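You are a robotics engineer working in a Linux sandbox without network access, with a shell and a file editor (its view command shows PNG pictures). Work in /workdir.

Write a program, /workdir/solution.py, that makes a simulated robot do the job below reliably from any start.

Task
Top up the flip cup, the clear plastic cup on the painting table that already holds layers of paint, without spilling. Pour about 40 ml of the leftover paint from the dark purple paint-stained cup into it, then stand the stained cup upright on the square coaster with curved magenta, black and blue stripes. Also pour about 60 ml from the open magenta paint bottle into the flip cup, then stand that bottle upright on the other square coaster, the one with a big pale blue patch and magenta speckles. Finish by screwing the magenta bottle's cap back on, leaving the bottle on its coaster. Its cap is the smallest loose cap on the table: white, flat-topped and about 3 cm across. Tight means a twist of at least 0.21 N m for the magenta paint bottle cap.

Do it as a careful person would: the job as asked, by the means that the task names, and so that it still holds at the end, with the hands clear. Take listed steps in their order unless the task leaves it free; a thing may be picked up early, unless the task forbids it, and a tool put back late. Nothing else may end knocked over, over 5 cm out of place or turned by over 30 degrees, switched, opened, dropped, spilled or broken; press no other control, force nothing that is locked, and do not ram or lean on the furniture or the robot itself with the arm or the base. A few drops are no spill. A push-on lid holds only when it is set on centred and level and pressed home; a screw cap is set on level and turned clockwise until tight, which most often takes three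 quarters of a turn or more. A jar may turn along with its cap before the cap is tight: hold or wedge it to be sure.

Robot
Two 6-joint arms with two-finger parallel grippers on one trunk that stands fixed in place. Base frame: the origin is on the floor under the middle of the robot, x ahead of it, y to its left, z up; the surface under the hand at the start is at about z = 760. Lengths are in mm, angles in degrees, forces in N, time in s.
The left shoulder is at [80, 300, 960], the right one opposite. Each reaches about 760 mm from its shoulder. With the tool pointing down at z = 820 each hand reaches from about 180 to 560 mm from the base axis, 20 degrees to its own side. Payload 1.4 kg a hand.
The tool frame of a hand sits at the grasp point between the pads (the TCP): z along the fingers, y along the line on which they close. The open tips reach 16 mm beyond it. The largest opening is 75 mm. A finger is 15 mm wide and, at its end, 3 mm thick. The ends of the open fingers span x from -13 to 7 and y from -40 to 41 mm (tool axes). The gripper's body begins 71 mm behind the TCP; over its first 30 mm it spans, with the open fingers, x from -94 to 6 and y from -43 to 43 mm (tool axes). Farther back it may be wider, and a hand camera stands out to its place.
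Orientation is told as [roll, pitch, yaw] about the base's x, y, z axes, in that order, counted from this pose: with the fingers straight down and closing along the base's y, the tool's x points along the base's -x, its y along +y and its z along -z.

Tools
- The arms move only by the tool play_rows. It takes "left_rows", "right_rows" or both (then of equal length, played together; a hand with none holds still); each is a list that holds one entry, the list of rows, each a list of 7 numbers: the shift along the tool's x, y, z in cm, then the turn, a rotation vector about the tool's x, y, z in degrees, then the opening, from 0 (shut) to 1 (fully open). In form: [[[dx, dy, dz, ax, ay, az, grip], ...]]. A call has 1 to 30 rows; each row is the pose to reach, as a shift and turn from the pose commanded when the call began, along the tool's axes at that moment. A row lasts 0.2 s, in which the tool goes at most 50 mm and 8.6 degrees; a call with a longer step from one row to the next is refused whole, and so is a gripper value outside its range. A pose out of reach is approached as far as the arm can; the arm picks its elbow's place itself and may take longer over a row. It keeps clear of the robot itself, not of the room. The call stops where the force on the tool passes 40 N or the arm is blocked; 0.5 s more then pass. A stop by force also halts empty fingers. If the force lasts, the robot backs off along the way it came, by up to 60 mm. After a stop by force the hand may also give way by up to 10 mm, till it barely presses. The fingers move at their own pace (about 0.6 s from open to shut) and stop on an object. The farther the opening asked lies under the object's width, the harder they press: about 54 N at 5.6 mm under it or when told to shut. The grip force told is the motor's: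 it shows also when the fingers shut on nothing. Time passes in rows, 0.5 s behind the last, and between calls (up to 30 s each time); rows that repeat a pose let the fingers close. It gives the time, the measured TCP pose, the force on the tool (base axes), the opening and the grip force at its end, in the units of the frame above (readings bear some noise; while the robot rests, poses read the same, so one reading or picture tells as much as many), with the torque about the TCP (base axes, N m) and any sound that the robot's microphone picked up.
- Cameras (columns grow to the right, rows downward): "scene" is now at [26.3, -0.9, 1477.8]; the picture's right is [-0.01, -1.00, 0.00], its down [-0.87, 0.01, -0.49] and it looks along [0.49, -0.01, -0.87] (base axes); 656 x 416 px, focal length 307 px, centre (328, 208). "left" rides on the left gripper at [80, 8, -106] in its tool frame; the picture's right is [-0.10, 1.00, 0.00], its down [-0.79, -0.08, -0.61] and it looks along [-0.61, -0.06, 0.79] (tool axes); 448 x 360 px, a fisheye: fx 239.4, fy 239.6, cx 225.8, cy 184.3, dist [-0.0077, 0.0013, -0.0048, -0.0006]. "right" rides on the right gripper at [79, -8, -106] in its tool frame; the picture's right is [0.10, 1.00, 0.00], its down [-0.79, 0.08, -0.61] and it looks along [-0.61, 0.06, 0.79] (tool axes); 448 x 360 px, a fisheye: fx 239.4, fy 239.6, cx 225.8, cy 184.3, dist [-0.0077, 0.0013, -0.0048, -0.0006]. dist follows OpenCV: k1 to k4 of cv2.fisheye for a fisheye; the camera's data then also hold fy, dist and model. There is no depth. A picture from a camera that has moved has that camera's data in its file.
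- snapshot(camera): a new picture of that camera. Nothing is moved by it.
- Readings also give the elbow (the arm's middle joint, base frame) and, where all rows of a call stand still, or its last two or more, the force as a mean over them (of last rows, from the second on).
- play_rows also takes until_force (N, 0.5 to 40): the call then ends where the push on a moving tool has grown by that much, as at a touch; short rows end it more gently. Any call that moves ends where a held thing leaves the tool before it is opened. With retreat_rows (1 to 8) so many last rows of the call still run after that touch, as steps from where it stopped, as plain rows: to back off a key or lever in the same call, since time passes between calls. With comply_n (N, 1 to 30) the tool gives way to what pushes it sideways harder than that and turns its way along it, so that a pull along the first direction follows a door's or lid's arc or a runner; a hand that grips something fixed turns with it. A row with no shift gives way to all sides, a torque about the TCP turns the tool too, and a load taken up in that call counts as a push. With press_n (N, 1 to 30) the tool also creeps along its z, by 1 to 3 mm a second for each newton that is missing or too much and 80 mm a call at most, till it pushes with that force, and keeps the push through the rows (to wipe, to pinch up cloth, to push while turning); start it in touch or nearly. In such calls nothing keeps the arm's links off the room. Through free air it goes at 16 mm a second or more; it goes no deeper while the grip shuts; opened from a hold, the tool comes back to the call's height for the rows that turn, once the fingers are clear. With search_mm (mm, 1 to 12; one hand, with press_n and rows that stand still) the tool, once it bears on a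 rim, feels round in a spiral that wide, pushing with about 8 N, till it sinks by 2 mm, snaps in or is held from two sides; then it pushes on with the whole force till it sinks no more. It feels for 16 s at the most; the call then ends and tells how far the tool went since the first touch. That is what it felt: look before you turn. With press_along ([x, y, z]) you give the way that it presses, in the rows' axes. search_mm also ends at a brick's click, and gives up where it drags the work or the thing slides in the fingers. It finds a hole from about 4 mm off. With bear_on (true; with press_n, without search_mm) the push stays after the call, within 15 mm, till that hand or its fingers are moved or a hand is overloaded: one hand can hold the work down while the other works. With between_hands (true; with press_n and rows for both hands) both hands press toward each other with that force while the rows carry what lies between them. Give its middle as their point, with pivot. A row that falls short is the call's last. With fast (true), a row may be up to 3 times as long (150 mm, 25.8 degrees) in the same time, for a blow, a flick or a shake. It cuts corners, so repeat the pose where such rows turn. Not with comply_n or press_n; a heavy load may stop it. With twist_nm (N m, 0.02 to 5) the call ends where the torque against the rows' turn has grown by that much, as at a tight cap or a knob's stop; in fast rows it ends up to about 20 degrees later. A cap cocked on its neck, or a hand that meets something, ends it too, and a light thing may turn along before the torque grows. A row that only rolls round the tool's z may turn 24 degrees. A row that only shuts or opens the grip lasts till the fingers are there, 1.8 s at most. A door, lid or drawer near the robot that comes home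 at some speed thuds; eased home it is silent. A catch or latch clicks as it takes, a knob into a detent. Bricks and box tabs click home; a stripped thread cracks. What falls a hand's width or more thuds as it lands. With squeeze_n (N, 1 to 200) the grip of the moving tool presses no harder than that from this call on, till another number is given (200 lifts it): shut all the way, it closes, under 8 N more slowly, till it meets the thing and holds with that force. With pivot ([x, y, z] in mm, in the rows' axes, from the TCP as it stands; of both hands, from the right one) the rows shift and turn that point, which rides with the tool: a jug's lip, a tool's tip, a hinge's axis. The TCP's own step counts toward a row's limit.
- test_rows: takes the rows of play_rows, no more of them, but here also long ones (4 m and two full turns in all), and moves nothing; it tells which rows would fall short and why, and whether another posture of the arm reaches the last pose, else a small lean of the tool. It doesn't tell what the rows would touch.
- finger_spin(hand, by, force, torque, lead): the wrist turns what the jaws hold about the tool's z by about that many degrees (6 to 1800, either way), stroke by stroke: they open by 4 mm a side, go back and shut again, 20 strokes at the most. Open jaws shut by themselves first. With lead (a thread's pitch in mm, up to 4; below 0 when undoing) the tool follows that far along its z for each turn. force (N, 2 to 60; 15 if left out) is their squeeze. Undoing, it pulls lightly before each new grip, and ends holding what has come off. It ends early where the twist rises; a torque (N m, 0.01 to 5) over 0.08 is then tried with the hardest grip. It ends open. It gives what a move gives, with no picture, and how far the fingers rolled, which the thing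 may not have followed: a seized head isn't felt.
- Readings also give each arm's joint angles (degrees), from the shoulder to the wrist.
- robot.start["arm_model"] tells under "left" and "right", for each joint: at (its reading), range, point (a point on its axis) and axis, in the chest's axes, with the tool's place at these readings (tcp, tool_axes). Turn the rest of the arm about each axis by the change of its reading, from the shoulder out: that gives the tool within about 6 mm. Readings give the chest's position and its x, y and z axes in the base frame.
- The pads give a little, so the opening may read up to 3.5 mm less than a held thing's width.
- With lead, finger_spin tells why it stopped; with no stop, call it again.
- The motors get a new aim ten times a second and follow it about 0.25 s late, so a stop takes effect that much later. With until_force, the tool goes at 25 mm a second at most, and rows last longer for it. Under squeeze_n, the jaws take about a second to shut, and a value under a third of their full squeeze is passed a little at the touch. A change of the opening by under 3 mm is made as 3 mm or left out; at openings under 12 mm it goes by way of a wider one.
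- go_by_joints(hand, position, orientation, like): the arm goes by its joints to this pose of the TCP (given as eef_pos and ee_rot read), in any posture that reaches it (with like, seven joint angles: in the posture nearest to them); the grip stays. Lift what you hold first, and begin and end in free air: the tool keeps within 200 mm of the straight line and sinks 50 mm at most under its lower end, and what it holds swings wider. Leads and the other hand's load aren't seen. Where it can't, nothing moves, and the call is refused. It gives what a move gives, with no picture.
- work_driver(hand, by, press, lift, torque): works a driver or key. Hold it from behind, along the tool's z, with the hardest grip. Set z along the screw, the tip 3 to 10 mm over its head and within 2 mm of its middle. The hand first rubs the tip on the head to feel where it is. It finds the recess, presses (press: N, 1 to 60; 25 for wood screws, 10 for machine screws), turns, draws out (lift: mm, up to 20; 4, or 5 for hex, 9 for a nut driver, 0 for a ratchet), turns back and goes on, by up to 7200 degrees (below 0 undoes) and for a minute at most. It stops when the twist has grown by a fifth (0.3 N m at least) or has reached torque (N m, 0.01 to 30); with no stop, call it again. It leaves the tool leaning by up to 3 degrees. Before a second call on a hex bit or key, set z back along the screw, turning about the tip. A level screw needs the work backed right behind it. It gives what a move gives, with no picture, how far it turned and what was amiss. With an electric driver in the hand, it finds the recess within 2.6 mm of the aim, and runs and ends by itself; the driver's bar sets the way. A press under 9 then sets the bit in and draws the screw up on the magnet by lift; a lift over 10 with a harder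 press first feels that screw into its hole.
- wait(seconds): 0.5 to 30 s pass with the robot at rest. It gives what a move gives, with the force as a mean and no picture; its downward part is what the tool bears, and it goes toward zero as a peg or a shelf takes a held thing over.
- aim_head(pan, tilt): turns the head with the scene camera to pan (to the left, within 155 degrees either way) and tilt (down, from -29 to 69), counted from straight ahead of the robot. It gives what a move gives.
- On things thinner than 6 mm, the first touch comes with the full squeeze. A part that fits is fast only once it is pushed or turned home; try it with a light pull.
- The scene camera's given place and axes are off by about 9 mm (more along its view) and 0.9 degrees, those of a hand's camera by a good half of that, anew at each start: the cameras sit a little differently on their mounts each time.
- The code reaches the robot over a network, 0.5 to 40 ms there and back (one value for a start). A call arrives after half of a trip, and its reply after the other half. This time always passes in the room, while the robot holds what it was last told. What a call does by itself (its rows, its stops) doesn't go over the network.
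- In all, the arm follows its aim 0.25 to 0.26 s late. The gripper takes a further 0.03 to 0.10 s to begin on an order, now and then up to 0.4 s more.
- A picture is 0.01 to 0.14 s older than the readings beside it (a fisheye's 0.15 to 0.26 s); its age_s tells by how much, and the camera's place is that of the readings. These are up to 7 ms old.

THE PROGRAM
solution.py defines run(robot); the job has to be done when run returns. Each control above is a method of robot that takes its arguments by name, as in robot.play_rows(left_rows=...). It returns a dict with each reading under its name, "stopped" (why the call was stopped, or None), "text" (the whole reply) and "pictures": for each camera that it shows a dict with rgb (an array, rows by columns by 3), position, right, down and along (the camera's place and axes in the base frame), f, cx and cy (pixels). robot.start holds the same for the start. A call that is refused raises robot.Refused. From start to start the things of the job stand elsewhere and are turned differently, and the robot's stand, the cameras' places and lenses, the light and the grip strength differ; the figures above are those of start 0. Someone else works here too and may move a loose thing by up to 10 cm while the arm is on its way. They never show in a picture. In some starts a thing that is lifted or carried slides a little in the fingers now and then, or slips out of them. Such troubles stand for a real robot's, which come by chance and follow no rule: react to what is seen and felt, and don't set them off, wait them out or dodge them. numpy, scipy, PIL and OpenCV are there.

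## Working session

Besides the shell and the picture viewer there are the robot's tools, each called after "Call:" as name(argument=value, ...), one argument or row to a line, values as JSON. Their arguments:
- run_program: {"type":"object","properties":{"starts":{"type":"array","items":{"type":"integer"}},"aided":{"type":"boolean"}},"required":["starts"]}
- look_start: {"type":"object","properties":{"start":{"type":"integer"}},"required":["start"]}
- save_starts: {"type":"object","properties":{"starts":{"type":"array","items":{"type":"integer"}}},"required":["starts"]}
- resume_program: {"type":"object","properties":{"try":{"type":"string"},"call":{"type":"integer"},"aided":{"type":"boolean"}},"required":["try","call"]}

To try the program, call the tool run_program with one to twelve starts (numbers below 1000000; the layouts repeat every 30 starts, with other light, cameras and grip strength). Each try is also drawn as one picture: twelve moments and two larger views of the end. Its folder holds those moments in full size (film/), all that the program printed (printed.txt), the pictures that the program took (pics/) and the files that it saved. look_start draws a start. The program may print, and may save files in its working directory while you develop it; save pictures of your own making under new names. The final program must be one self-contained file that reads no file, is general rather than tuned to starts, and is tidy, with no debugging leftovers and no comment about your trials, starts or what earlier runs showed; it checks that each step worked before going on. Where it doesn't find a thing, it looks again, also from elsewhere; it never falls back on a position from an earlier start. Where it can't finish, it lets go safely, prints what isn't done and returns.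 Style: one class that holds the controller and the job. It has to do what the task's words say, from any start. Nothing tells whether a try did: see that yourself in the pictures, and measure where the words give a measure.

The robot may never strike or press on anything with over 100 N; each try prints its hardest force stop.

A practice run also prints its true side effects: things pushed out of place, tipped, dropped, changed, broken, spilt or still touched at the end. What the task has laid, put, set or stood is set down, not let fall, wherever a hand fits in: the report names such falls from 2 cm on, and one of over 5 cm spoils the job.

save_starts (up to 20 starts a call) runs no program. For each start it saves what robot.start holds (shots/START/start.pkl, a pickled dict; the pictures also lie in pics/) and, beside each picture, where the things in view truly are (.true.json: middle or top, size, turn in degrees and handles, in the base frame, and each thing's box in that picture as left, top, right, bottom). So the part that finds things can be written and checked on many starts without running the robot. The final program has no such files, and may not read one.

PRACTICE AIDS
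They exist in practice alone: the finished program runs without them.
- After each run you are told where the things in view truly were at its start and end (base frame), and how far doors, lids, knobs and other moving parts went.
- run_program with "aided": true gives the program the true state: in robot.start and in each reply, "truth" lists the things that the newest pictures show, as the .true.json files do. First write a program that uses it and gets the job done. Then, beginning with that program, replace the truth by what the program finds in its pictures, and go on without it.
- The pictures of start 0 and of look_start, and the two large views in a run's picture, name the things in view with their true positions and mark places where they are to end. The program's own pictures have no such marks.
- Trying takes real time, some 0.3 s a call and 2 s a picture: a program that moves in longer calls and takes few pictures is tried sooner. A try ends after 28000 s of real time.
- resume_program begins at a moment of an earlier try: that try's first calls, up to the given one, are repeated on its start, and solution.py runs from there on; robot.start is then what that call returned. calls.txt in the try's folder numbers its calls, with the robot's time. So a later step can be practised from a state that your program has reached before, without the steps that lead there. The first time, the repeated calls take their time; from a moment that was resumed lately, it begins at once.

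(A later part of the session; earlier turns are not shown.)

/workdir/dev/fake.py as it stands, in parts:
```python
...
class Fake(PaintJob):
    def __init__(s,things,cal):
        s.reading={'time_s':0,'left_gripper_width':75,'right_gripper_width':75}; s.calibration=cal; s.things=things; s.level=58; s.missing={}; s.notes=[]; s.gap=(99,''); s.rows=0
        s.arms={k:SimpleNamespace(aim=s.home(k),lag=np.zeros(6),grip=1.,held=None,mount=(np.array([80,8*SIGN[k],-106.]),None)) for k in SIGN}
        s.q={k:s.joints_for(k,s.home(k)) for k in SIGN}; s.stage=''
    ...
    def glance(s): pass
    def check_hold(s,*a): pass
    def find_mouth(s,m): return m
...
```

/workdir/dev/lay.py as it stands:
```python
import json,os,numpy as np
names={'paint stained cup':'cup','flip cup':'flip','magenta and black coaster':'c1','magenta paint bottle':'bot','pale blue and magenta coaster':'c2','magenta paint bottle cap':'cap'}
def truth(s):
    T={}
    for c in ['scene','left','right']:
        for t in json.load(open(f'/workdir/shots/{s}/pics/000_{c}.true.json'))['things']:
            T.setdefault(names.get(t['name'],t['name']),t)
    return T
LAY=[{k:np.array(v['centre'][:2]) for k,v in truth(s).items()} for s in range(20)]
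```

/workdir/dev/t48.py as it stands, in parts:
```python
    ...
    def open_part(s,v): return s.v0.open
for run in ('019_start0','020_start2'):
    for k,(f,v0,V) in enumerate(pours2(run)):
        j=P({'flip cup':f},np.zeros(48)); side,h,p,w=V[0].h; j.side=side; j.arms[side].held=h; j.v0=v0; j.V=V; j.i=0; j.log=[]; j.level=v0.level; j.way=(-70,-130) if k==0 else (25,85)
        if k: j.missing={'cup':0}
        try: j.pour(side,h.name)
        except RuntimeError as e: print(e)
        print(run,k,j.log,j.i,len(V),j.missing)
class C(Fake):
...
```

```bash
cd /workdir/dev; export OMP_NUM_THREADS=1; sed -i "s/s.missing={};/s.poured={'cup':0,'bottle':0};/; s/    def check_hold(s,\*a): pass/    def check_hold(s,*a): pass\n    def has_slid(s,side): return False\n    def mark_hold(s,side): pass/" fake.py; sed -i "s/j.missing={'cup':0}/j.poured['cup']=40/; s/j.missing)/j.poured)/; s/for run in ('019_start0','020_start2')/for run in ('019_start0','020_start2','029_start8')/" t48.py; python3 t48.py 2>&1 | cut -c1-260 | head -16; time python3 fake.py '[(i,1) for i in range(20)]' | cut -c1-250
```

```text
Poured about 33 ml from the cup.
019_start0 0 [60, 62, 64, 66, 68, 70, 72, 74, 76, 78, 80, 82, 84, 85, 86, 87, 88, 89, 90, 91, 92, 93, 94, 95, 96, 97, 98, 99, 100, 101, 102, 103, 104, 60] 38 20 {'cup': np.float64(32.75554341188674), 'bottle': 0}
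Poured about 57 ml from the bottle.
019_start0 1 [55, 57, 59, 61, 63, 65, 67, 69, 71, 73, 75, 77, 79, 81, 83, 85, 87, 89, 91, 92, 55] 26 31 {'cup': 40, 'bottle': np.float64(56.94000000000006)}
Poured about 41 ml from the cup.
020_start2 0 [60, 62, 64, 66, 68, 70, 72, 74, 76, 78, 80, 81, 82, 83, 84, 85, 86, 87, 60] 22 23 {'cup': np.float64(40.56626513367567), 'bottle': 0}
Poured about 55 ml from the bottle.
020_start2 1 [55, 57, 59, 61, 63, 65, 67, 69, 71, 73, 75, 77, 79, 81, 83, 85, 87, 89, 91, 93, 95, 97, 98, 98, 99, 99, 100, 101, 101, 102, 55] 38 39 {'cup': 40, 'bottle': np.float64(55.35626702886566)}
Poured about 42 ml from the cup.
029_start8 0 [60, 62, 64, 66, 68, 70, 72, 74, 76, 78, 80, 82, 84, 85, 86, 87, 88, 89, 60] 22 22 {'cup': np.float64(41.655825253024226), 'bottle': 0}
Poured about 67 ml from the bottle.
029_start8 1 [55, 57, 59, 61, 63, 65, 67, 69, 71, 73, 75, 77, 79, 81, 83, 85, 87, 89, 91, 92, 55] 25 24 {'cup': 40, 'bottle': np.float64(67.08000000000007)}
88 -> 8; 8 -> 88; 88 -> 8; 8 -> 88; 88 -> 8; 8 -> 88; 88 -> 8; The cap is tight after 320 degrees, at about 0.37 N m.
88 -> 8; 8 -> 88; the cap does not run down its thread
[ 420. -110.  760.] [ 340. -340. 1015.] [ 340.  340. 1015.]
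(0, 1) gap(24, 'p1 left') w | cup p42 -79/0.7 | w | way(-75, -165)/1.0 cam310,-150 | down -79 | w | bottle p12 35/1.0 | way(10, 85)/1.0 cam360,105 | down 19 | cap p65 18/0.8 | w | bottle p12 -105/0.9 | stroke 72,0/1.3 5s
(1, 1) gap(24, 'p1 left') w | cup p42 -79/0.7 | way(-75, -165)/1.0 cam310,-150 | down -79 | w | bottle p12 27/1.0 | w | way(10, 85)/1.0 cam360,105 | down 19 | cap p65 18/0.8 | w | bottle p12 -105/0.7 | stroke 88,8/1.5 6s
(2, 1) gap(0, 'end left') w | cup p42 -79/0.7 | w | way(-85, -175)/1.0 cam310,-165 | down -87 | w | bottle p12 43/0.9 | w | way(15, 90)/1.0 cam270,90 | down 67 | cap p65 18/0.8 | w | bottle p12 -111/0.2 | stroke 96,16/1.5 6s
(3, 1) gap(24, 'p1 left') w | cup p42 -79/0.7 | w | way(-90, -180)/0.9 cam310,-150 | down -79 | w | bottle p12 51/1.0 | way(15, 90)/1.0 cam270,90 | down 67 | cap p65 18/0.8 | w | bottle p12 -117/0.6 | stroke 104,24/1.5 5s
(4, 1) gap(8, 'end right') w | cup p42 -79/0.7 | w | way(-70, -160)/0.9 cam310,-135 | down -79 | w | bottle p12 19/1.0 | w | way(10, 85)/1.0 cam310,105 | down 19 | cap p65 18/0.8 | w | bottle p7 9/0.7 | stroke 88,8/0.8 5s
(5, 1) gap(24, 'p1 left') w | cup p42 -87/0.7 | w | way(-80, -170)/1.0 cam360,-150 | down -79 | w | bottle p12 51/1.0 | way(15, 90)/1.0 cam270,90 | down 83 | cap p65 18/0.8 | w | bottle p12 -117/0.8 | stroke 96,16/1.5 5s
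(6, 1) gap(-1, 'p2 right') w | cup p42 -87/0.7 | w | way(-80, -155)/0.9 cam310,-135 | down -87 | w | bottle p12 19/0.6 | way(10, 85)/0.7 cam360,120 | down 19 | cap p65 18/0.8 | w | bottle p7 9/0.8 | stroke 88,8/0.8 7s
(7, 1) gap(24, 'p2 left') w | cup p42 -79/0.7 | w | way(-75, -150)/0.8 cam360,-135 | down -103 | w | bottle p12 35/1.0 | way(10, 85)/0.7 cam360,120 | down 11 | cap p65 18/0.8 | w | bottle p12 -111/0.4 | stroke 80,0/1.5 6s
(8, 1) gap(-2, 'p2 right') w | cup p42 -79/0.7 | way(-80, -170)/1.0 cam310,-150 | down -87 | w | bottle p12 19/0.6 | w | way(15, 90)/1.0 cam310,90 | down -5 | cap p65 82/0.7 | w | bottle p7 -51/0.9 | stroke 56,-24/0.8 7s
(9, 1) gap(-2, 'p2 right') w | cup p42 -79/0.7 | w | way(-70, -145)/0.9 cam310,-135 | down -79 | w | bottle p12 19/0.6 | way(10, 85)/1.0 cam360,105 | down 19 | cap p65 90/0.7 | w | bottle p7 -39/0.9 | stroke 64,-16/0.8 7s
(10, 1) gap(24, 'p1 left') w | cup p42 -79/0.7 | w | way(-85, -175)/1.0 cam310,-150 | down -87 | w | bottle p12 43/1.0 | way(15, 90)/1.0 cam270,90 | down 75 | cap p65 18/0.8 | w | bottle p12 -111/0.9 | stroke 104,24/1.5 5s
(11, 1) gap(7, 'end right') w | cup p42 -79/0.7 | w | way(-70, -160)/1.0 cam310,-135 | down -87 | w | bottle p12 3/0.8 | w | way(15, 90)/1.0 cam360,105 | down -5 | cap p65 18/0.7 | w | bottle p7 -45/1.0 | stroke 88,8/0.8 8s
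(12, 1) gap(-2, 'p2 right') w | cup p42 -71/0.7 | w | way(-65, -155)/1.0 cam310,-135 | down -79 | w | bottle p12 19/0.6 | way(10, 85)/1.0 cam310,105 | down 19 | cap p65 18/0.8 | w | bottle p7 9/0.8 | stroke 80,0/0.8 9s
(13, 1) gap(24, 'p1 left') w | cup p42 -79/0.7 | w | way(-75, -150)/1.0 cam270,-105 | down -87 | w | bottle p12 11/1.0 | way(15, 90)/1.0 cam310,120 | down 67 | cap p65 18/0.8 | w | bottle p12 -111/0.6 | stroke 104,24/1.5 5s
(14, 1) gap(3, 'cap left') w | cup p42 -87/0.7 | way(-85, -175)/1.0 cam310,-135 | down -103 | w | bottle p12 27/1.0 | w | way(15, 90)/1.0 cam270,90 | down 67 | cap p65 26/0.7 | bottle p20 -21/0.4 | stroke 0,-40/0.5 7s
(15, 1) gap(22, 'cap left') w | cup p42 -71/0.7 | w | way(-70, -145)/1.0 cam310,-120 | down -79 | w | bottle p12 51/1.0 | w | way(15, 90)/1.0 cam270,90 | down 67 | cap p65 18/0.8 | w | bottle p12 -111/0.6 | stroke 104,24/1.5 5s
(16, 1) gap(3, 'cap left') w | cup p42 -79/0.7 | way(-70, -160)/1.0 cam310,-120 | down -79 | w | bottle p12 35/1.0 | w | way(20, 95)/1.0 cam270,105 | down 67 | cap p65 26/0.8 | w | bottle p12 -105/0.2 | stroke 96,16/1.5 7s
(17, 1) gap(11, 'p2 right') w | cup p42 -87/0.7 | way(-80, -170)/1.0 cam310,-150 | down -79 | w | bottle p12 3/0.8 | way(10, 85)/1.0 cam360,105 | down 19 | cap p65 18/0.8 | w | bottle p12 -111/0.8 | stroke 80,0/1.5 6s
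(18, 1) gap(14, 'cap left') w | cup p42 -87/0.7 | way(-70, -145)/1.0 cam310,-120 | down -87 | w | bottle p12 35/1.0 | w | way(15, 90)/1.0 cam270,90 | down 75 | cap p65 18/0.8 | w | bottle p7 -99/0.6 | stroke 112,48/1.0 8s
(19, 1) gap(-1, 'end left') w | cup p42 -79/0.7 | w | way(-80, -170)/1.0 cam310,-150 | down -87 | w | bottle p12 19/1.0 | way(15, 90)/1.0 cam270,90 | down 75 | cap p65 26/0.8 | w | bottle p12 -117/0.1 | stroke 96,16/1.5 7s
real	1m4.612s
user	2m6.507s
sys	0m1.267s
```

Call:
run_program(
  starts=[14,8,2,4],
  aided=true,
)

```text
start 14: the program ran to its end; ended at 969 s after 765 calls; force stops 0; side effects: none; picture: runs/031_start14/film.png
truly, at the start (base frame, mm): paint stained cup middle [492.0, 154.0, 822.0], turned -105.0 degrees; flip cup middle [522.0, -23.0, 822.0], turned 110.0 degrees; magenta and black coaster middle [338.0, 24.0, 763.0], turned 5.0 degrees; magenta paint bottle middle [568.0, -212.0, 845.0], turned -37.0 degrees; pale blue and magenta coaster middle [392.0, -115.0, 763.0], turned 86.0 degrees; magenta paint bottle cap middle [420.0, -210.0, 768.0], turned -90.0 degrees; plastic riser middle [718.0, 376.0, 791.0], turned -90.0 degrees; purple coated stir stick middle [700.0, -450.0, 761.0], turned -4.0 degrees; clean stir stick middle [696.0, -480.0, 761.0], turned -1.0 degrees; clean stir stick middle [692.0, -510.0, 761.0], turned 2.0 degrees; orange stained stir stick middle [668.0, -44.0, 761.0], turned -85.0 degrees; plastic riser middle [739.0, -56.0, 791.0], turned -90.0 degrees
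truly, at the end (base frame, mm): paint stained cup middle [336.0, 23.0, 829.0], turned -141.0 degrees; flip cup middle [522.0, -23.0, 822.0], turned 110.0 degrees; magenta and black coaster middle [338.0, 24.0, 763.0], turned 5.0 degrees; magenta paint bottle middle [391.0, -111.0, 852.0], turned 1.0 degrees; pale blue and magenta coaster middle [392.0, -115.0, 763.0], turned 86.0 degrees; magenta paint bottle cap middle [391.0, -111.0, 932.0], turned 15.0 degrees; plastic riser middle [718.0, 376.0, 791.0], turned -90.0 degrees
Poured about 41 ml from the cup.
The level could not be read, so the amount was judged by the tilt.
Poured about 60 ml from the bottle.
Trouble in screwing the cap on: the cap does not go onto the neck
Trouble in screwing the cap on: the cap does not run down its thread
The cap is tight after 262 degrees, at about 0.32 N m.
The job is done.

start 8: the program ran to its end; ended at 473 s after 428 calls; force stops 0; side effects: none; picture: runs/031_start8/film.png
truly, at the start (base frame, mm): paint stained cup middle [530.0, 185.0, 822.0], turned -176.0 degrees; flip cup middle [561.0, -50.0, 822.0], turned 60.0 degrees; magenta and black coaster middle [385.0, 105.0, 763.0], turned 21.0 degrees; magenta paint bottle middle [647.0, -307.0, 845.0], turned -89.0 degrees; pale blue and magenta coaster middle [424.0, -112.0, 763.0], turned -99.0 degrees; magenta paint bottle cap middle [420.0, -210.0, 768.0], turned -90.0 degrees; plastic riser middle [718.0, 376.0, 791.0], turned -90.0 degrees; purple coated stir stick middle [700.0, -450.0, 761.0], turned -4.0 degrees; clean stir stick middle [696.0, -480.0, 761.0], turned -1.0 degrees; clean stir stick middle [692.0, -510.0, 761.0], turned 2.0 degrees; orange stained stir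 stick middle [668.0, -44.0, 761.0], turned -85.0 degrees; plastic riser middle [739.0, -56.0, 791.0], turned -90.0 degrees
truly, at the end (base frame, mm): paint stained cup middle [386.0, 100.0, 829.0], turned 165.0 degrees; flip cup middle [561.0, -50.0, 822.0], turned 60.0 degrees; magenta and black coaster middle [385.0, 105.0, 763.0], turned 21.0 degrees; magenta paint bottle middle [429.0, -112.0, 852.0], turned -113.0 degrees; pale blue and magenta coaster middle [424.0, -112.0, 763.0], turned -99.0 degrees; magenta paint bottle cap middle [429.0, -112.0, 932.0], turned 53.0 degrees; plastic riser middle [718.0, 376.0, 791.0], turned -90.0 degrees
truly, parts that move: kitchen scale tare button slides from 0 (shut) to 2 (open) mm: -0 at the start, -0 to -0 on the way, -0 at the end
Poured about 41 ml from the cup.
Poured about 67 ml from the bottle.
The cap is tight after 267 degrees, at about 0.32 N m.
The job is done.

start 2: the program ran to its end; ended at 479 s after 421 calls; force stops 0; side effects: none; picture: runs/031_start2/film.png
truly, at the start (base frame, mm): paint stained cup middle [469.0, 148.0, 822.0], turned 106.0 degrees; flip cup middle [529.0, -70.0, 822.0], turned 17.0 degrees; magenta and black coaster middle [315.0, 115.0, 763.0], turned 86.0 degrees; magenta paint bottle middle [440.0, -270.0, 845.0], turned 177.0 degrees; pale blue and magenta coaster middle [369.0, -34.0, 763.0], turned -51.0 degrees; magenta paint bottle cap middle [370.0, -210.0, 768.0], turned -90.0 degrees; plastic riser middle [668.0, 376.0, 791.0], turned -90.0 degrees; purple coated stir stick middle [650.0, -450.0, 761.0], turned -4.0 degrees; clean stir stick middle [646.0, -480.0, 761.0], turned -1.0 degrees; clean stir stick middle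 [642.0, -510.0, 761.0], turned 2.0 degrees; orange stained stir stick middle [618.0, -44.0, 761.0], turned -85.0 degrees
truly, at the end (base frame, mm): paint stained cup middle [315.0, 116.0, 829.0], turned 95.0 degrees; flip cup middle [529.0, -70.0, 822.0], turned 17.0 degrees; magenta and black coaster middle [315.0, 115.0, 763.0], turned 86.0 degrees; magenta paint bottle middle [373.0, -33.0, 852.0], turned -151.0 degrees; pale blue and magenta coaster middle [369.0, -34.0, 763.0], turned -51.0 degrees; magenta paint bottle cap middle [373.0, -33.0, 932.0], turned 91.0 degrees; plastic riser middle [668.0, 376.0, 791.0], turned -90.0 degrees; purple coated stir stick middle [650.0, -450.0, 761.0], turned -4.0 degrees; clean stir stick middle [646.0, -480.0, 761.0], turned -1.0 degrees; clean stir stick middle [642.0, -510.0, 761.0], turned 2.0 degrees
Poured about 40 ml from the cup.
Poured about 57 ml from the bottle.
The cap is tight after 261 degrees, at about 0.32 N m.
The job is done.

start 4: the program ran to its end; ended at 565 s after 507 calls; force stops 0; side effects: none; picture: runs/031_start4/film.png
truly, at the start (base frame, mm): paint stained cup middle [565.0, 228.0, 822.0], turned 94.0 degrees; flip cup middle [634.0, 45.0, 822.0], turned 94.0 degrees; magenta and black coaster middle [403.0, 173.0, 763.0], turned 149.0 degrees; magenta paint bottle middle [624.0, -224.0, 845.0], turned -123.0 degrees; pale blue and magenta coaster middle [434.0, 15.0, 763.0], turned -169.0 degrees; magenta paint bottle cap middle [470.0, -160.0, 768.0], turned -90.0 degrees; purple coated stir stick middle [750.0, -400.0, 761.0], turned -4.0 degrees; clean stir stick middle [746.0, -430.0, 761.0], turned -1.0 degrees; clean stir stick middle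 [742.0, -460.0, 761.0], turned 2.0 degrees; plastic riser middle [768.0, 426.0, 791.0], turned -90.0 degrees
truly, at the end (base frame, mm): paint stained cup middle [402.0, 171.0, 829.0], turned 80.0 degrees; flip cup middle [634.0, 45.0, 822.0], turned 94.0 degrees; magenta and black coaster middle [403.0, 173.0, 763.0], turned 149.0 degrees; magenta paint bottle middle [437.0, 15.0, 852.0], turned -125.0 degrees; pale blue and magenta coaster middle [434.0, 15.0, 763.0], turned -169.0 degrees; magenta paint bottle cap middle [437.0, 15.0, 932.0], turned 78.0 degrees
Poured about 43 ml from the cup.
Trouble in pouring from the bottle: the bottle slipped out of the fingers
Poured about 58 ml from the bottle.
The cap is tight after 259 degrees, at about 0.33 N m.
The job is done.
```

```bash
cd /workdir; grep "  own\|  mark\|== pour\|== stand_on\|== dose\|  hold [cb][uo]\|PRINT" runs/031_start14/log.txt | cut -c1-170 | awk '!/own/ || /CHANGED/ || NR%5==0'; echo; awk '/== dose right/{f=1} /== stand_on right/{f=0} f' runs/031_start14/log.txt | grep "  pour" | cut -c1-80 | tail -14
```

```text
[31 46] == pour left cup
[51 94]   mark 14 [-3.6 -0.5  0.3] [0. 0. 0.] 0.8 err [-1.1 -0.6  0. ] tilt 0.0 0 w 64.8
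[63 113] == dose left 9.056410256410258
[76 117]   own 28 [0.2 0.2] [6.3 6.2 8. ] err [ 1.2 -0.4  3.7] tilt 67.5 66 w 65.2
[91 122]   own 38 [0.5 0. ] [6.4 6.3 8. ] err [ 0.3 -1.1  2.7] tilt 78.5 77 w 65.2
[106 127]   own 48 [ 0.2 -0.8] [5.6 4.7 8. ] err [ 1.7 -1.1  2.8] tilt 86.4 85 w 64.8
[121 132]   own 58 [ 0.2 -0.5] [5.7 5.3 8. ] err [ 1.  -1.2  1.8] tilt 89.1 87 w 64.8
[132 141] PRINT Poured about 41 ml from the cup.
[133 145] == stand_on left cup striped coaster
[136 146]   own 66 [ 0.2 -0.2] [6.8 6.5 8. ] err [1.5 1.1 4.1] tilt 60.3 58 w 64.8
[146 164]   hold cup [69, 70] [7.  5.7] err [-1.8 -5.1 -1.4] tilt 0.5 2 w 63.7 => err [-0.5 -1.5 -4.6] tilt 0.1 d [-4.6  0.  -0.3] 0.4
[163 188] == pour right bottle
[181 209]   mark 79 [-2.7 -0.5  2.1] [-0.1 -1.5 -0.5] 0.6 err [3.8 2.1 0. ] tilt 0.0 0 w 56.9
[195 229] == dose right 15.384615384615385
[199 230]   own 87 [-0.5 -1.2] [6.4 6.2 6. ] err [ 3.6 -3.9 -0.1] tilt 56.8 57 w 56.9
[214 236]   own 97 [0.5 0. ] [6.4 6.4 6. ] err [ 2.9 -2.6  0.6] tilt 67.0 67 w 56.9
[229 240]   own 107 [ 0.  -0.8] [6.2 6.1 6. ] err [ 2.8 -3.2  0.8] tilt 73.2 74 w 56.9
[240 257] PRINT The level could not be read, so the amount was judged by the tilt.
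[241 259] PRINT Poured about 60 ml from the bottle.
[242 262] == stand_on right bottle pale coaster
[245 263]   own 114 [-1.  -0.8] [6.2 6.  6. ] err [ 3.  -4.8  0.3] tilt 55.2 56 w 56.9
[255 281]   hold bottle [117, 118] [7.3 6.5] err [ 1.9 -0.3 -4.1] tilt 1.1 1 w 56.9 => err [ 0.4 -3.5 -0.1] tilt 1.4 d [-3.  0. -5.] 0.4
[483 585] PRINT Trouble in screwing the cap on: the cap does not go onto the neck
[642 782] PRINT Trouble in screwing the cap on: the cap does not run down its thread
[753 949] PRINT The cap is tight after 262 degrees, at about 0.32 N m.
[765 969] PRINT The job is done.

[200 230]   pour 88 [67.7  3.6  0.   0. ] 56.8 57
[203 231]   pour 90 [67.8  3.7  0.   0.2] 58.8 59
[206 233]   pour 92 [67.8  3.7  0.   0. ] 61.1 62
[209 234]   pour 94 [67.8  3.7  0.   0. ] 63.1 64
[212 235]   pour 96 [67.8  3.6  0.   0. ] 65.0 66
[215 236]   pour 98 [67.9  3.6  1.   0. ] 67.0 67
[218 237]   pour 100 [67.9  3.5  1.   0.2] 68.6 69
[221 238]   pour 102 [67.9  3.5  1.   0.2] 69.9 70
[224 239]   pour 104 [67.9  3.6  1.   0. ] 70.8 71
[227 240]   pour 106 [67.9  3.5  0.   0. ] 72.2 73
[230 240]   pour 108 [67.9  3.5  0.   0. ] 73.2 74
[233 241]   pour 110 [68.   3.5  1.   0. ] 73.9 74
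[236 244]   pour 111 [67.9  3.4  1.   0. ] 73.0 74
[240 257]   pour 112 [67.9  3.6  0.   0. ] 55.6 56
```

```bash
cd /workdir; awk '/== close_bottle/{f=1} f' runs/031_start14/log.txt | grep -v "twist\|pursue\|== release" | cut -c1-210 | head -120
```

```text
[270 304] == close_bottle
[270 304] == take right cap
[275 309] search cap [123] 15 [-0.2 -1.4] 0.65
[275 309] == reach_for right cap 34
[282 315] search cap [124] 12 [ 0.1 -1.4] 0.65
[288 321] search cap [125] 12 [ 0.3 -0.4] 0.4
[292 327]   -> reach_for True 1s
[294 333] == steady_bottle
[299 339] search bottle [127] 15 [ 1.5 -0.7] 0.82
[299 339] == reach_for left bottle -15
[304 348] unregistered 128 left
[304 348] search bottle [128] 12 [ 5.1 -1.2] 0.81
[310 356]   -> reach_for True 1s
[311 357] == seat_cap 0
[315 362]   hold cap [129] [4.5 4.3] err [-1.3 -3.4 -1.1] tilt 0.3 0 w 30.2 => err [-0.8 -3.  -1.6] tilt 0.9 d [-0.2  0.3  0.7] 0.6
[315 362]   mouth [ 390.9 -113.5  938.2] d [-4. -3.  0.] rel [ 3.5  4.3 30.7] true rel [ 2.   5.  33.5] tilts 0 0
[319 365]   hold cap [130] [4.7 4.7] err [ 0.5 -2.6 -1.3] tilt 0.0 1 w 30.2 => err [ 1.4 -2.5 -1.9] tilt 1.2 d [-0.7  0.1  1. ] -1.2
[319 365]   mouth [ 390.7 -114.   938.2] d [-0.1 -0.5  0. ] rel [ 1.1  0.3 26.4] true rel [-3.   0.  29.5] tilts 1 0
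[332 376] >> play_rows ['right hand out of reach, approached as far as the arm can: row 1 (row 1: the arm would meet the other arm; short by 5.0 mm and 1.0 degrees)']
[334 379] >> play_rows ['right hand out of reach, approached as far as the arm can: row 1 (row 1: the arm would meet the other arm; short by 7.0 mm and 1.0 degrees)']
[335 380]   lowered [ 0.   0.  -1.2] [2.7, 1.5, 1.3] true rel [-4.   0.   1.5] tilts 1 0
[339 383]   hold cap [131] [4.5 4.5] err [ 0.9 -2.8 -2.4] tilt 0.5 0 w 30.2 => err [ 1.1 -2.9 -2.5] tilt 0.4 d [-0.1 -0.   0.1] 0.1
[339 383]   mouth [ 391.5 -113.3  937.8] d [0.8 0.7 0. ] rel [-0.1 -0.7 32.2] true rel [-3.   0.  35.5] tilts 0 0
[342 385]   hold cap [132] [4.5 4.4] err [ 0.8 -3.  -2.3] tilt 0.5 1 w 30.2 => err [ 0.7 -3.  -2.4] tilt 0.8 d [ 0.2 -0.   0. ] 0.3
[342 385]   mouth [ 391.5 -113.6  937.8] d [ 0.  -0.3  0. ] rel [ 0.3  0.5 26.3] true rel [-2.   1.  29.5] tilts 1 0
[354 396] >> play_rows ['right hand out of reach, approached as far as the arm can: row 2 (row 2: the arm would meet the other arm; short by 3.0 mm and 0.0 degrees)']
[355 397]   lowered [-0.2  0.2  4. ] [0.2, 0.4, 1.1] true rel [-3.   0.   6.5] tilts 0 0
[357 411] >> play_rows ["right hand out of reach, approached as far as the arm can: row 1, 2, 3 (row 1: the arm would meet the robot's body; short by 0.0 mm and 0.0 degrees)"]
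[363 416]   hold cap [133] [4. 4.] err [ 0.8 -2.5 -2.1] tilt 0.2 0 w 30.2 => err [ 0.5 -2.6 -1.8] tilt 0.5 d [ 0.2 -0.1 -0.4] 0.4
[363 416]   mouth [ 387.4 -113.6  942.2] d [-4.1  0.   0. ] rel [ 3.3 -0.  34.5] true rel [-3.  -1.  41.5] tilts 0 0
[367 419]   hold cap [134] [4.7 4.6] err [ 0.6 -2.7 -2.2] tilt 0.4 0 w 30.2 => err [ 1.3 -2.4 -2.6] tilt 0.4 d [-0.5  0.3  0.7] -0.7
[367 419]   mouth [ 387.2 -113.6  942.2] d [-0.1  0.   0. ] rel [ 0.4  1.1 25.7] true rel [-7.   0.  33.5] tilts 0 0
[379 430] >> play_rows ['right hand out of reach, approached as far as the arm can: row 1 (row 1: the arm would meet the other arm; short by 5.0 mm and 0.0 degrees)']
[381 432] >> play_rows ['right hand out of reach, approached as far as the arm can: row 1 (row 1: the arm would meet the other arm; short by 5.0 mm and 0.0 degrees)']
[382 434]   lowered [-1.6 -1.4 -2.9] [-1.6, -1.5, -0.4] true rel [-10.   -3.    4.5] tilts 0 0
[384 447] >> play_rows ["right hand out of reach, approached as far as the arm can: row 1, 2, 3 (row 1: the arm would meet the robot's body; short by 0.0 mm and 0.0 degrees)"]
[390 452]   hold cap [135] [4.2 4.1] err [ 1.8 -2.3 -1.9] tilt 0.2 1 w 30.2 => err [ 1.8 -2.4 -1.9] tilt 0.1 d [-0.  -0.2 -0. ] -0.2
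[390 452]   mouth [ 389.5 -113.   940.2] d [2.3 0.7 0. ] rel [-2.4 -0.6 34.5] true rel [-8.  -1.  39.5] tilts 1 0
[396 457]   hold cap [136] [4.7 4.6] err [ 1.4 -2.9 -1.7] tilt 0.2 1 w 30.2 => err [ 1.7 -2.7 -1.9] tilt 0.7 d [-0.2  0.2  0.3] -0.6
[396 457]   mouth [ 389.5 -113.4  940.2] d [ 0.  -0.4  0. ] rel [-0.4  0.6 26.5] true rel [-6.   0.  31.5] tilts 1 0
[406 466]   lowered [-0.4  0.  -1.9] [-0.5, -0.2, 0.8] true rel [-5.  -1.   3.5] tilts 2 0
[408 480] >> play_rows ["right hand out of reach, approached as far as the arm can: row 3 (row 3: the arm would meet the robot's body; short by 0.0 mm and 0.0 degrees)"]
[413 485]   hold cap [137] [4.  3.8] err [ 1.4 -1.7 -1.4] tilt 0.2 0 w 30.2 => err [ 0.8 -2.  -1.3] tilt 0.3 d [ 0.4 -0.3 -0.3] -0.5
[413 485]   mouth [ 390.1 -112.6  939.1] d [0.6 0.8 0. ] rel [-1.  -1.5 34.1] true rel [-5.  -2.  37.5] tilts 0 0
[417 488]   hold cap [138] [4.7 4.7] err [ 0.6 -2.1 -2.2] tilt 0.1 0 w 30.2 => err [ 0.3 -2.1 -2. ] tilt 0.3 d [ 0.2 -0.1 -0.3] 0.3
[417 488]   mouth [ 390.2 -112.6  939.1] d [0.1 0.  0. ] rel [-0.7 -0.7 26.4] true rel [-4.  -1.  30.5] tilts 0 0
[426 496] >> play_rows ['right hand out of reach, approached as far as the arm can: row 2 (row 2: the arm would meet the other arm; short by 4.0 mm and 0.0 degrees)']
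[428 498] >> play_rows ['right hand out of reach, approached as far as the arm can: row 1 (row 1: the arm would meet the other arm; short by 8.0 mm and 1.0 degrees)']
[429 499]   lowered [-1.2  0.4  1.9] [0.2, -0.1, 1.4] true rel [-5.   0.   5.5] tilts 0 0
[431 513] >> play_rows ["right hand out of reach, approached as far as the arm can: row 1, 2, 3 (row 1: the arm would meet the robot's body; short by 0.0 mm and 0.0 degrees)"]
[438 519]   hold cap [139] [4.4 4.3] err [ 0.6 -3.2 -1.4] tilt 0.2 0 w 30.2 => err [ 0.9 -3.1 -1.6] tilt 0.5 d [-0.2  0.1  0.3] -0.5
[438 519]   mouth [ 388.6 -113.3  941.8] d [-1.6 -0.6  0. ] rel [ 1.7  1.  33. ] true rel [-4.   1.  39.5] tilts 0 0
[441 521]   hold cap [140] [4.6 4.5] err [ 1.5 -2.7 -2.2] tilt 0.1 0 w 30.2 => err [ 0.9 -2.9 -1.8] tilt 0.9 d [ 0.4 -0.1 -0.7] 0.8
[441 521]   mouth [ 388.3 -113.1  941.8] d [-0.3  0.2  0. ] rel [-0.2 -0.9 27.9] true rel [-6.  -1.  34.5] tilts 0 0
[452 531] >> play_rows ['right hand out of reach, approached as far as the arm can: row 1 (row 1: the arm would meet the other arm; short by 4.0 mm and 0.0 degrees)']
[453 532]   lowered [ 0.  -0.3 -0.5] [1.0, 0.3, 2.0] true rel [-8.  -1.   5.5] tilts 1 0
[455 546] >> play_rows ["right hand out of reach, approached as far as the arm can: row 1, 2, 3 (row 1: the arm would meet the robot's body; short by 0.0 mm and 0.0 degrees)"]
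[462 552]   hold cap [141] [4.2 4.2] err [ 0.7 -2.4 -1.6] tilt 0.1 1 w 30.2 => err [ 1.2 -2.3 -2. ] tilt 0.3 d [-0.4  0.1  0.6] -0.4
[462 552]   mouth [ 387.7 -113.   942.2] d [-0.7  0.2  0. ] rel [ 0.8  0.5 32.3] true rel [-6.   0.  39.5] tilts 1 0
[465 554]   hold cap [142] [4.5 4.4] err [ 1.7 -2.9 -1.5] tilt 0.1 0 w 30.2 => err [ 1.3 -3.  -1.3] tilt 0.4 d [ 0.3 -0.1 -0.3] -0.4
[465 554]   mouth [ 388.  -113.1  942.2] d [ 0.4 -0.1  0. ] rel [-1.4  0.  28. ] true rel [-8.   0.  34.5] tilts 0 0
[475 563] >> play_rows ['right hand out of reach, approached as far as the arm can: row 1 (row 1: the arm would meet the other arm; short by 3.0 mm and 1.0 degrees)']
[477 566] >> play_rows ['right hand out of reach, approached as far as the arm can: row 1 (row 1: the arm would meet the other arm; short by 8.0 mm and 1.0 degrees)']
[478 567]   lowered [-0.4 -0.7 -5.2] [-4.0, 0.2, 0.0] true rel [-4.  -1.   1.5] tilts 0 0
[480 580] >> play_rows ["right hand out of reach, approached as far as the arm can: row 1, 2, 3 (row 1: the arm would meet the robot's body; short by 0.0 mm and 0.0 degrees)"]
[483 585] Traceback (most recent call last):
  File "solution.py", line 1816, in f
    t=time.process_time(); r=getattr(PaintJob,name)(self,*a,**k)
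                             ~~~~~~~~~~~~~~~~~~~~~~^^^^^^^^^^^^^
  File "solution.py", line 1663, in close_bottle
    self.screw(self.seat_cap(start), start, end)
               ~~~~~~~~~~~~~^^^^^^^
  File "solution.py", line 1816, in f
    t=time.process_time(); r=getattr(PaintJob,name)(self,*a,**k)
                             ~~~~~~~~~~~~~~~~~~~~~~^^^^^^^^^^^^^
  File "solution.py", line 1599, in seat_cap
    raise RuntimeError('the cap does not go onto the neck')
RuntimeError: the cap does not go onto the neck

[483 585] PRINT Trouble in screwing the cap on: the cap does not go onto the neck
[487 596] == close_bottle
[487 596] == take right cap
[488 599] == steady_bottle
[493 606] search bottle [144] 15 [ 2.1 -1.1] 0.81
[493 606] == reach_for left bottle -15
[497 614] unregistered 145 left
[497 614] search bottle [145] 12 [ 4.2 -1.2] 0.82
[500 620]   -> reach_for True 1s
[501 621] == seat_cap 0
[507 628]   hold cap [146] [4.3 4.1] err [ 0.2 -1.5 -1.7] tilt 0.1 0 w 30.2 => err [ 1.  -1.1 -2.3] tilt 1.0 d [-0.7  0.4  0.9] -1.0
[507 628]   mouth [ 391.3 -113.2  938.2] d [-4.2 -2.4  0. ] rel [ 5.2  2.9 31. ] true rel [ 2.   2.  34.5] tilts 0 0
[511 630]   hold cap [147] [4.6 4.5] err [ 1.1 -1.7 -1.9] tilt 0.3 1 w 30.2 => err [ 0.3 -2.  -1.4] tilt 0.8 d [ 0.7 -0.3 -0.8] 0.7
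[511 630]   mouth [ 392.1 -113.4  938.2] d [ 0.8 -0.1  0. ] rel [-1.7 -0.9 26.9] true rel [-3.  -1.  29.5] tilts 1 0
[524 642] >> play_rows ['right hand out of reach, approached as far as the arm can: row 2 (row 2: the arm would meet the other arm; short by 3.0 mm and 1.0 degrees)']
[526 644] >> play_rows ['right hand out of reach, approached as far as the arm can: row 1 (row 1: the arm would meet the other arm; short by 4.0 mm and 0.0 degrees)']
[527 646]   lowered [ 0.5  0.1 -3.7] [1.0, -0.4, 0.5] true rel [-1.   0.  -0.5] tilts 0 0
[531 648]   hold cap [148] [5.  4.9] err [ 0.4 -1.6 -1.5] tilt 0.2 0 w 30.2 => err [ 0.2 -1.7 -1.2] tilt 1.1 d [ 0.2 -0.1 -0.4] 1.0
[531 648]   mouth [ 393.9 -112.6  935.3] d [1.8 0.8 0. ] rel [-2.5 -1.3 32. ] true rel [-2.  -1.  31.5] tilts 0 0
[536 652]   hold cap [149] [4.7 4.5] err [ 0.  -2.6 -0.7] tilt 0.3 1 w 30.2 => err [ 1.  -2.3 -1.5] tilt 4.1 d [-1.2  0.3  1.3] -4.1
[536 652]   mouth [ 394.4 -113.1  935.3] d [ 0.5 -0.5  0. ] rel [ 1.5  1.7 26.7] true rel [ 1.   2.  26.5] tilts 1 0
[553 668] >> play_rows ['right hand out of reach, approached as far as the arm can: row 2 (row 2: the arm would meet the other arm; short by 7.0 mm and 1.0 degrees)']
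[555 670] >> play_rows ['right hand out of reach, approached as far as the arm can: row 1 (row 1: the arm would meet the other arm; short by 8.0 mm and 1.0 degrees)']
[556 671]   lowered [  0.6   0.1 -10.7] [0.3, 0.9, -0.8] true rel [  1.    0.  -10.5] tilts 0 0
[557 672]   -> seat_cap [ 394.8 -112.5  924.6] 2s
[557 672] == screw 0 -32
[558 673] >> play_rows ['right hand out of reach, approached as far as the arm can: row 1 (row 1: the arm would meet the other arm; short by 3.0 mm and 2.0 degrees)']
[559 675]   swivel -32 0.0 True [0. 0. 0.] [0.9, 0.1, 0.9] [0.0, 0.0, -0.01] 30.2 true rel [  1.    0.  -10.5] tilts 0 0 [-127.0, 11.0]
[562 678] >> play_rows ['right hand out of reach, approached as far as the arm can: row 1 (row 1: the arm would meet the other arm; short by 3.0 mm and 1.0 degrees)']
[562 678]   swivel 0 0.0 True [ 0.1 -0.1  0. ] [-0.6, -0.4, -0.5] [-0.02, -0.01, 0.01] 43.2 true rel [  1.    0.  -10.5] tilts 0 0 [-127.0, 11.0]
[564 681] >> play_rows ['right hand out of reach, approached as far as the arm can: row 2 (row 2: the arm would meet the other arm; short by 3.0 mm and 4.0 degrees)']
[565 682]   swivel -32 0.0 True [-0.1  0.3  0. ] [1.4, 1.3, 0.2] [0.05, -0.02, 0.03] 30.2 true rel [  1.    0.  -10.5] tilts 0 0 [-127.0, 11.0]
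[568 685]   swivel 0 0.0 False [0.  0.2 0. ] [-0.8, 0.0, -0.4] [0.03, -0.04, -0.02] 43.2 true rel [  1.    0.  -10.5] tilts 0 0 [-127.0, 11.0]
[570 688] >> play_rows ['right hand out of reach, approached as far as the arm can: row 2 (row 2: the arm would meet the other arm; short by 1.0 mm and 4.0 degrees)']
[571 690]   swivel -32 0.0 True [0.  0.2 0. ] [-1.1, -0.9, 0.1] [0.0, -0.06, -0.01] 30.2 true rel [  1.    0.  -10.5] tilts 0 0 [-127.0, 11.0]
[574 693]   swivel 0 0.0 False [0.  0.1 0. ] [-1.1, -0.1, -0.7] [0.02, -0.04, -0.04] 43.2 true rel [  1.    0.  -10.5] tilts 0 0 [-127.0, 11.0]
[576 696] >> play_rows ['right hand out of reach, approached as far as the arm can: row 2 (row 2: the arm would meet the other arm; short by 1.0 mm and 4.0 degrees)']
[577 698]   swivel -32 0.0 True [-0.1  0.3  0.1] [1.0, 1.2, 0.2] [-0.03, 0.0, 0.02] 30.2 true rel [  1.    0.  -10.5] tilts 0 0 [-127.0, 11.0]
[580 701]   swivel 0 0.0 False [0.  0.3 0.1] [-0.7, -1.2, -0.9] [0.01, -0.03, 0.01] 43.2 true rel [  1.    0.  -10.5] tilts 0 0 [-127.0, 11.0]
[582 704] >> play_rows ['right hand out of reach, approached as far as the arm can: row 2 (row 2: the arm would meet the other arm; short by 2.0 mm and 4.0 degrees)']
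[583 706]   swivel -32 0.0 True [-0.2  0.5  0.1] [0.5, -1.0, -0.2] [-0.03, -0.03, 0.0] 30.2 true rel [  1.    0.  -10.5] tilts 0 0 [-127.0, 11.0]
```

View /workdir/runs/031_start14/film.png

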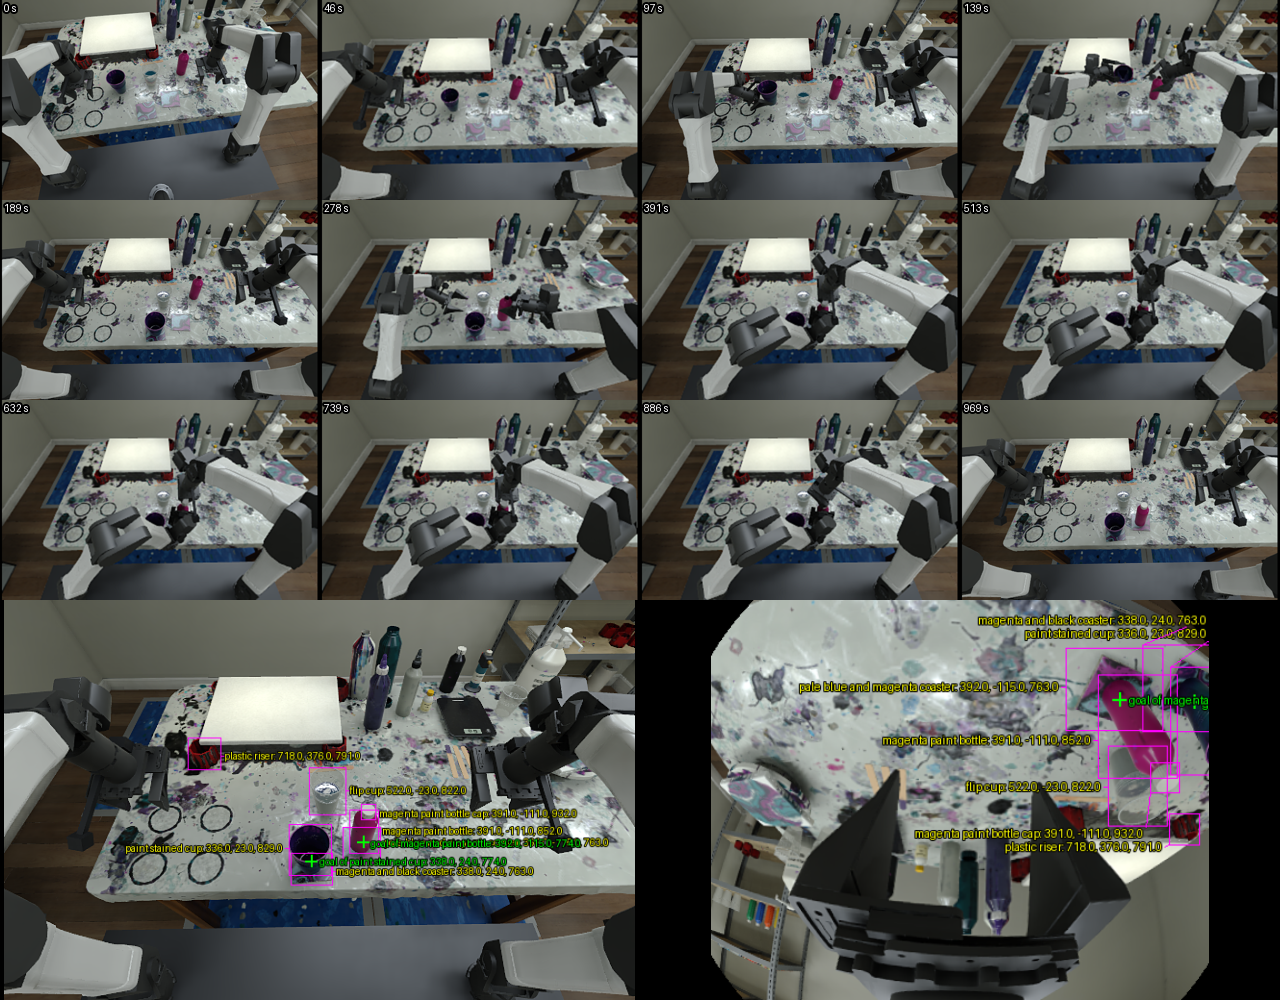

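```bash
cd /workdir; awk '/\[642 782\] PRINT/{f=1} f' runs/031_start14/log.txt | grep -v "twist\|pursue\|== release\|hold cap" | cut -c1-170 | head -50; grep -c "would meet" runs/0{19,20,29,31}*/log.txt | tr '\n' ' '; grep -h "reach_for left bottle\|== screw" runs/031*/log.txt
```

```text
[642 782] PRINT Trouble in screwing the cap on: the cap does not run down its thread
[646 793] == close_bottle
[646 793] == take right cap
[647 797] == steady_bottle
[652 804] search bottle [151] 15 [ 1.2 -1.7] 0.82
[652 804] == reach_for left bottle -15
[657 814] unregistered 152 left
[657 814] search bottle [152] 12 [ 3.8 -1.3] 0.81
[661 821]   -> reach_for True 1s
[662 822] == seat_cap 56
[666 828]   mouth [ 392.3 -114.4  938.2] d [-1.4 -2.6  0. ] rel [ 2.2  0.6 34.1] true rel [ 2.  -1.  35.5] tilts 0 0
[670 831]   mouth [ 391.2 -113.7  938.2] d [-1.1  0.8  0. ] rel [ 1.2 -1.3 28. ] true rel [ 0.  -3.  29.5] tilts 0 0
[683 843]   lowered [  0.2  -0.8 -12.8] [2.1, 1.2, 5.3] true rel [ -1.    0.  -10.5] tilts 1 1
[684 844]   -> seat_cap [ 391.7 -114.9  926. ] 1s
[684 844] == screw 56 -24
[685 849] >> play_rows ['right hand out of reach, approached as far as the arm can: row 15 (row 15: the arm would meet the other arm; short by 0.0 mm and 6.0 degrees)']
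[686 850]   swivel -24 55.9 True [-1.1  1.8 -0.9] [-1.0, -2.8, -0.6] [0.13, 0.05, 0.05] 30.2 true rel [ -1.    0.  -10.5] tilts 1 1 [-128.0, 10.0]
[689 856]   swivel 56 -55.5 False [ 1.8 -2.5 -2. ] [-4.3, -1.2, -1.9] [-0.03, -0.07, -0.05] 43.2 true rel [ -1.    0.  -10.5] tilts 1 1 [-128.0, 10.0]
[692 863] >> play_rows ['right hand out of reach, approached as far as the arm can: row 15 (row 15: the arm would meet the other arm; short by 1.0 mm and 5.0 degrees)']
[693 865]   swivel -24 57.0 True [-2.6  2.  -1.3] [-2.9, -3.4, 0.4] [0.1, 0.06, 0.11] 30.2 true rel [  0.   -1.  -11.5] tilts 0 0 [176.0, 10.0]
[696 870]   swivel 56 -56.9 False [ 2.8  0.2 -2. ] [0.3, 1.2, 0.0] [-0.02, -0.06, -0.05] 43.2 true rel [  0.   -1.  -11.5] tilts 0 0 [176.0, 10.0]
[700 878] >> play_rows ['right hand out of reach, approached as far as the arm can: row 15 (row 15: the arm would meet the other arm; short by 1.0 mm and 5.0 degrees)']
[701 880]   swivel -24 56.7 True [ 0.3  1.6 -1. ] [-2.6, -2.8, -0.6] [0.12, -0.02, 0.06] 30.6 true rel [  0.   -1.  -12.5] tilts 1 1 [119.0, 10.0]
[704 886]   swivel 56 -56.4 False [ 0.8 -0.2 -1.2] [-1.4, 0.4, -0.5] [-0.06, -0.08, -0.07] 43.6 true rel [  0.   -1.  -12.5] tilts 1 1 [119.0, 10.0]
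[706 892] >> play_rows ['right hand out of reach, approached as far as the arm can: row 15 (row 15: the arm would meet the other arm; short by 1.0 mm and 4.0 degrees)']
[707 894]   swivel -24 57.4 True [-0.3  0.4 -1.4] [-1.1, -0.8, 0.9] [0.07, 0.02, 0.11] 30.6 true rel [  0.   -2.  -12.5] tilts 1 1 [61.0, 10.0]
[710 900]   swivel 56 -57.7 False [ 1.4 -1.7 -1.2] [-3.6, -1.7, -1.0] [-0.05, -0.06, -0.08] 43.6 true rel [  1.   -1.  -12.5] tilts 1 1 [61.0, 10.0]
[713 906] >> play_rows ['stopped in row 10 (right hand): the torque grew by the amount asked; the commanded pose is now the measured one']
[714 908]   swivel -24 32.9 True [-1.1  0.2 -0.9] [0.0, -0.6, 0.0] [-0.02, 0.01, -0.06] 30.2 true rel [  0.   -2.  -13.5] tilts 1 1 [29.0, 10.0]
[739 933]   swivel 56 -42.2 False [-0.2  1.2 -0.8] [-5.0, -1.1, -2.3] [0.01, -0.07, -0.02] 43.6 true rel [ -1.   -1.  -13.5] tilts 1 1 [19.0, 4.0]
[741 937] >> play_rows ['stopped in row 3 (right hand): the torque grew by the amount asked; the commanded pose is now the measured one']
[742 938]   swivel -24 1.6 True [-1.   1.9 -0.5] [-2.5, -0.7, -1.7] [0.02, -0.07, -0.04] 30.6 true rel [ -1.   -1.  -13.5] tilts 1 1 [18.0, 3.0]
[753 949] PRINT The cap is tight after 262 degrees, at about 0.32 N m.
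[753 949] == inspect
[763 968] == stands_on cup striped coaster
[763 968] search cup [155] 15 [-0.4 -1. ] 0.76
[763 968] search striped coaster [155] 120 [  15.7 -123.8] 0.6
[763 968]   -> stands_on True 0s
[765 969] == stands_on bottle pale coaster
[765 969] search bottle [156] 15 [ 1.4 -0.8] 0.75
[765 969] search pale coaster [156] 120 [-2.3  3.2] 0.81
[765 969]   -> stands_on True 0s
[765 969] PRINT The job is done.
runs/019_start0/log.txt:8 runs/019_start1/log.txt:1 runs/019_start2/log.txt:2 runs/019_start3/log.txt:1 runs/020_start0/log.txt:0 runs/020_start2/log.txt:0 runs/020_start4/log.txt:4 runs/020_start6/log.txt:0 runs/029_start14/log.txt:0 runs/029_start16/log.txt:0 runs/029_start19/log.txt:0 runs/029_start8/log.txt:0 runs/031_start14/log.txt:46 runs/031_start2/log.txt:0 runs/031_start4/log.txt:5 runs/031_start8/log.txt:0 [299 339] == reach_for left bottle -15
[493 606] == reach_for left bottle -15
[557 672] == screw 0 -32
[652 804] == reach_for left bottle -15
[684 844] == screw 56 -24
[341 349] == reach_for left bottle -111
[379 395] == screw 104 24
[394 398] == reach_for left bottle 9
[444 454] == screw 88 8
[349 350] == reach_for left bottle -45
[389 396] == screw 64 -16
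```

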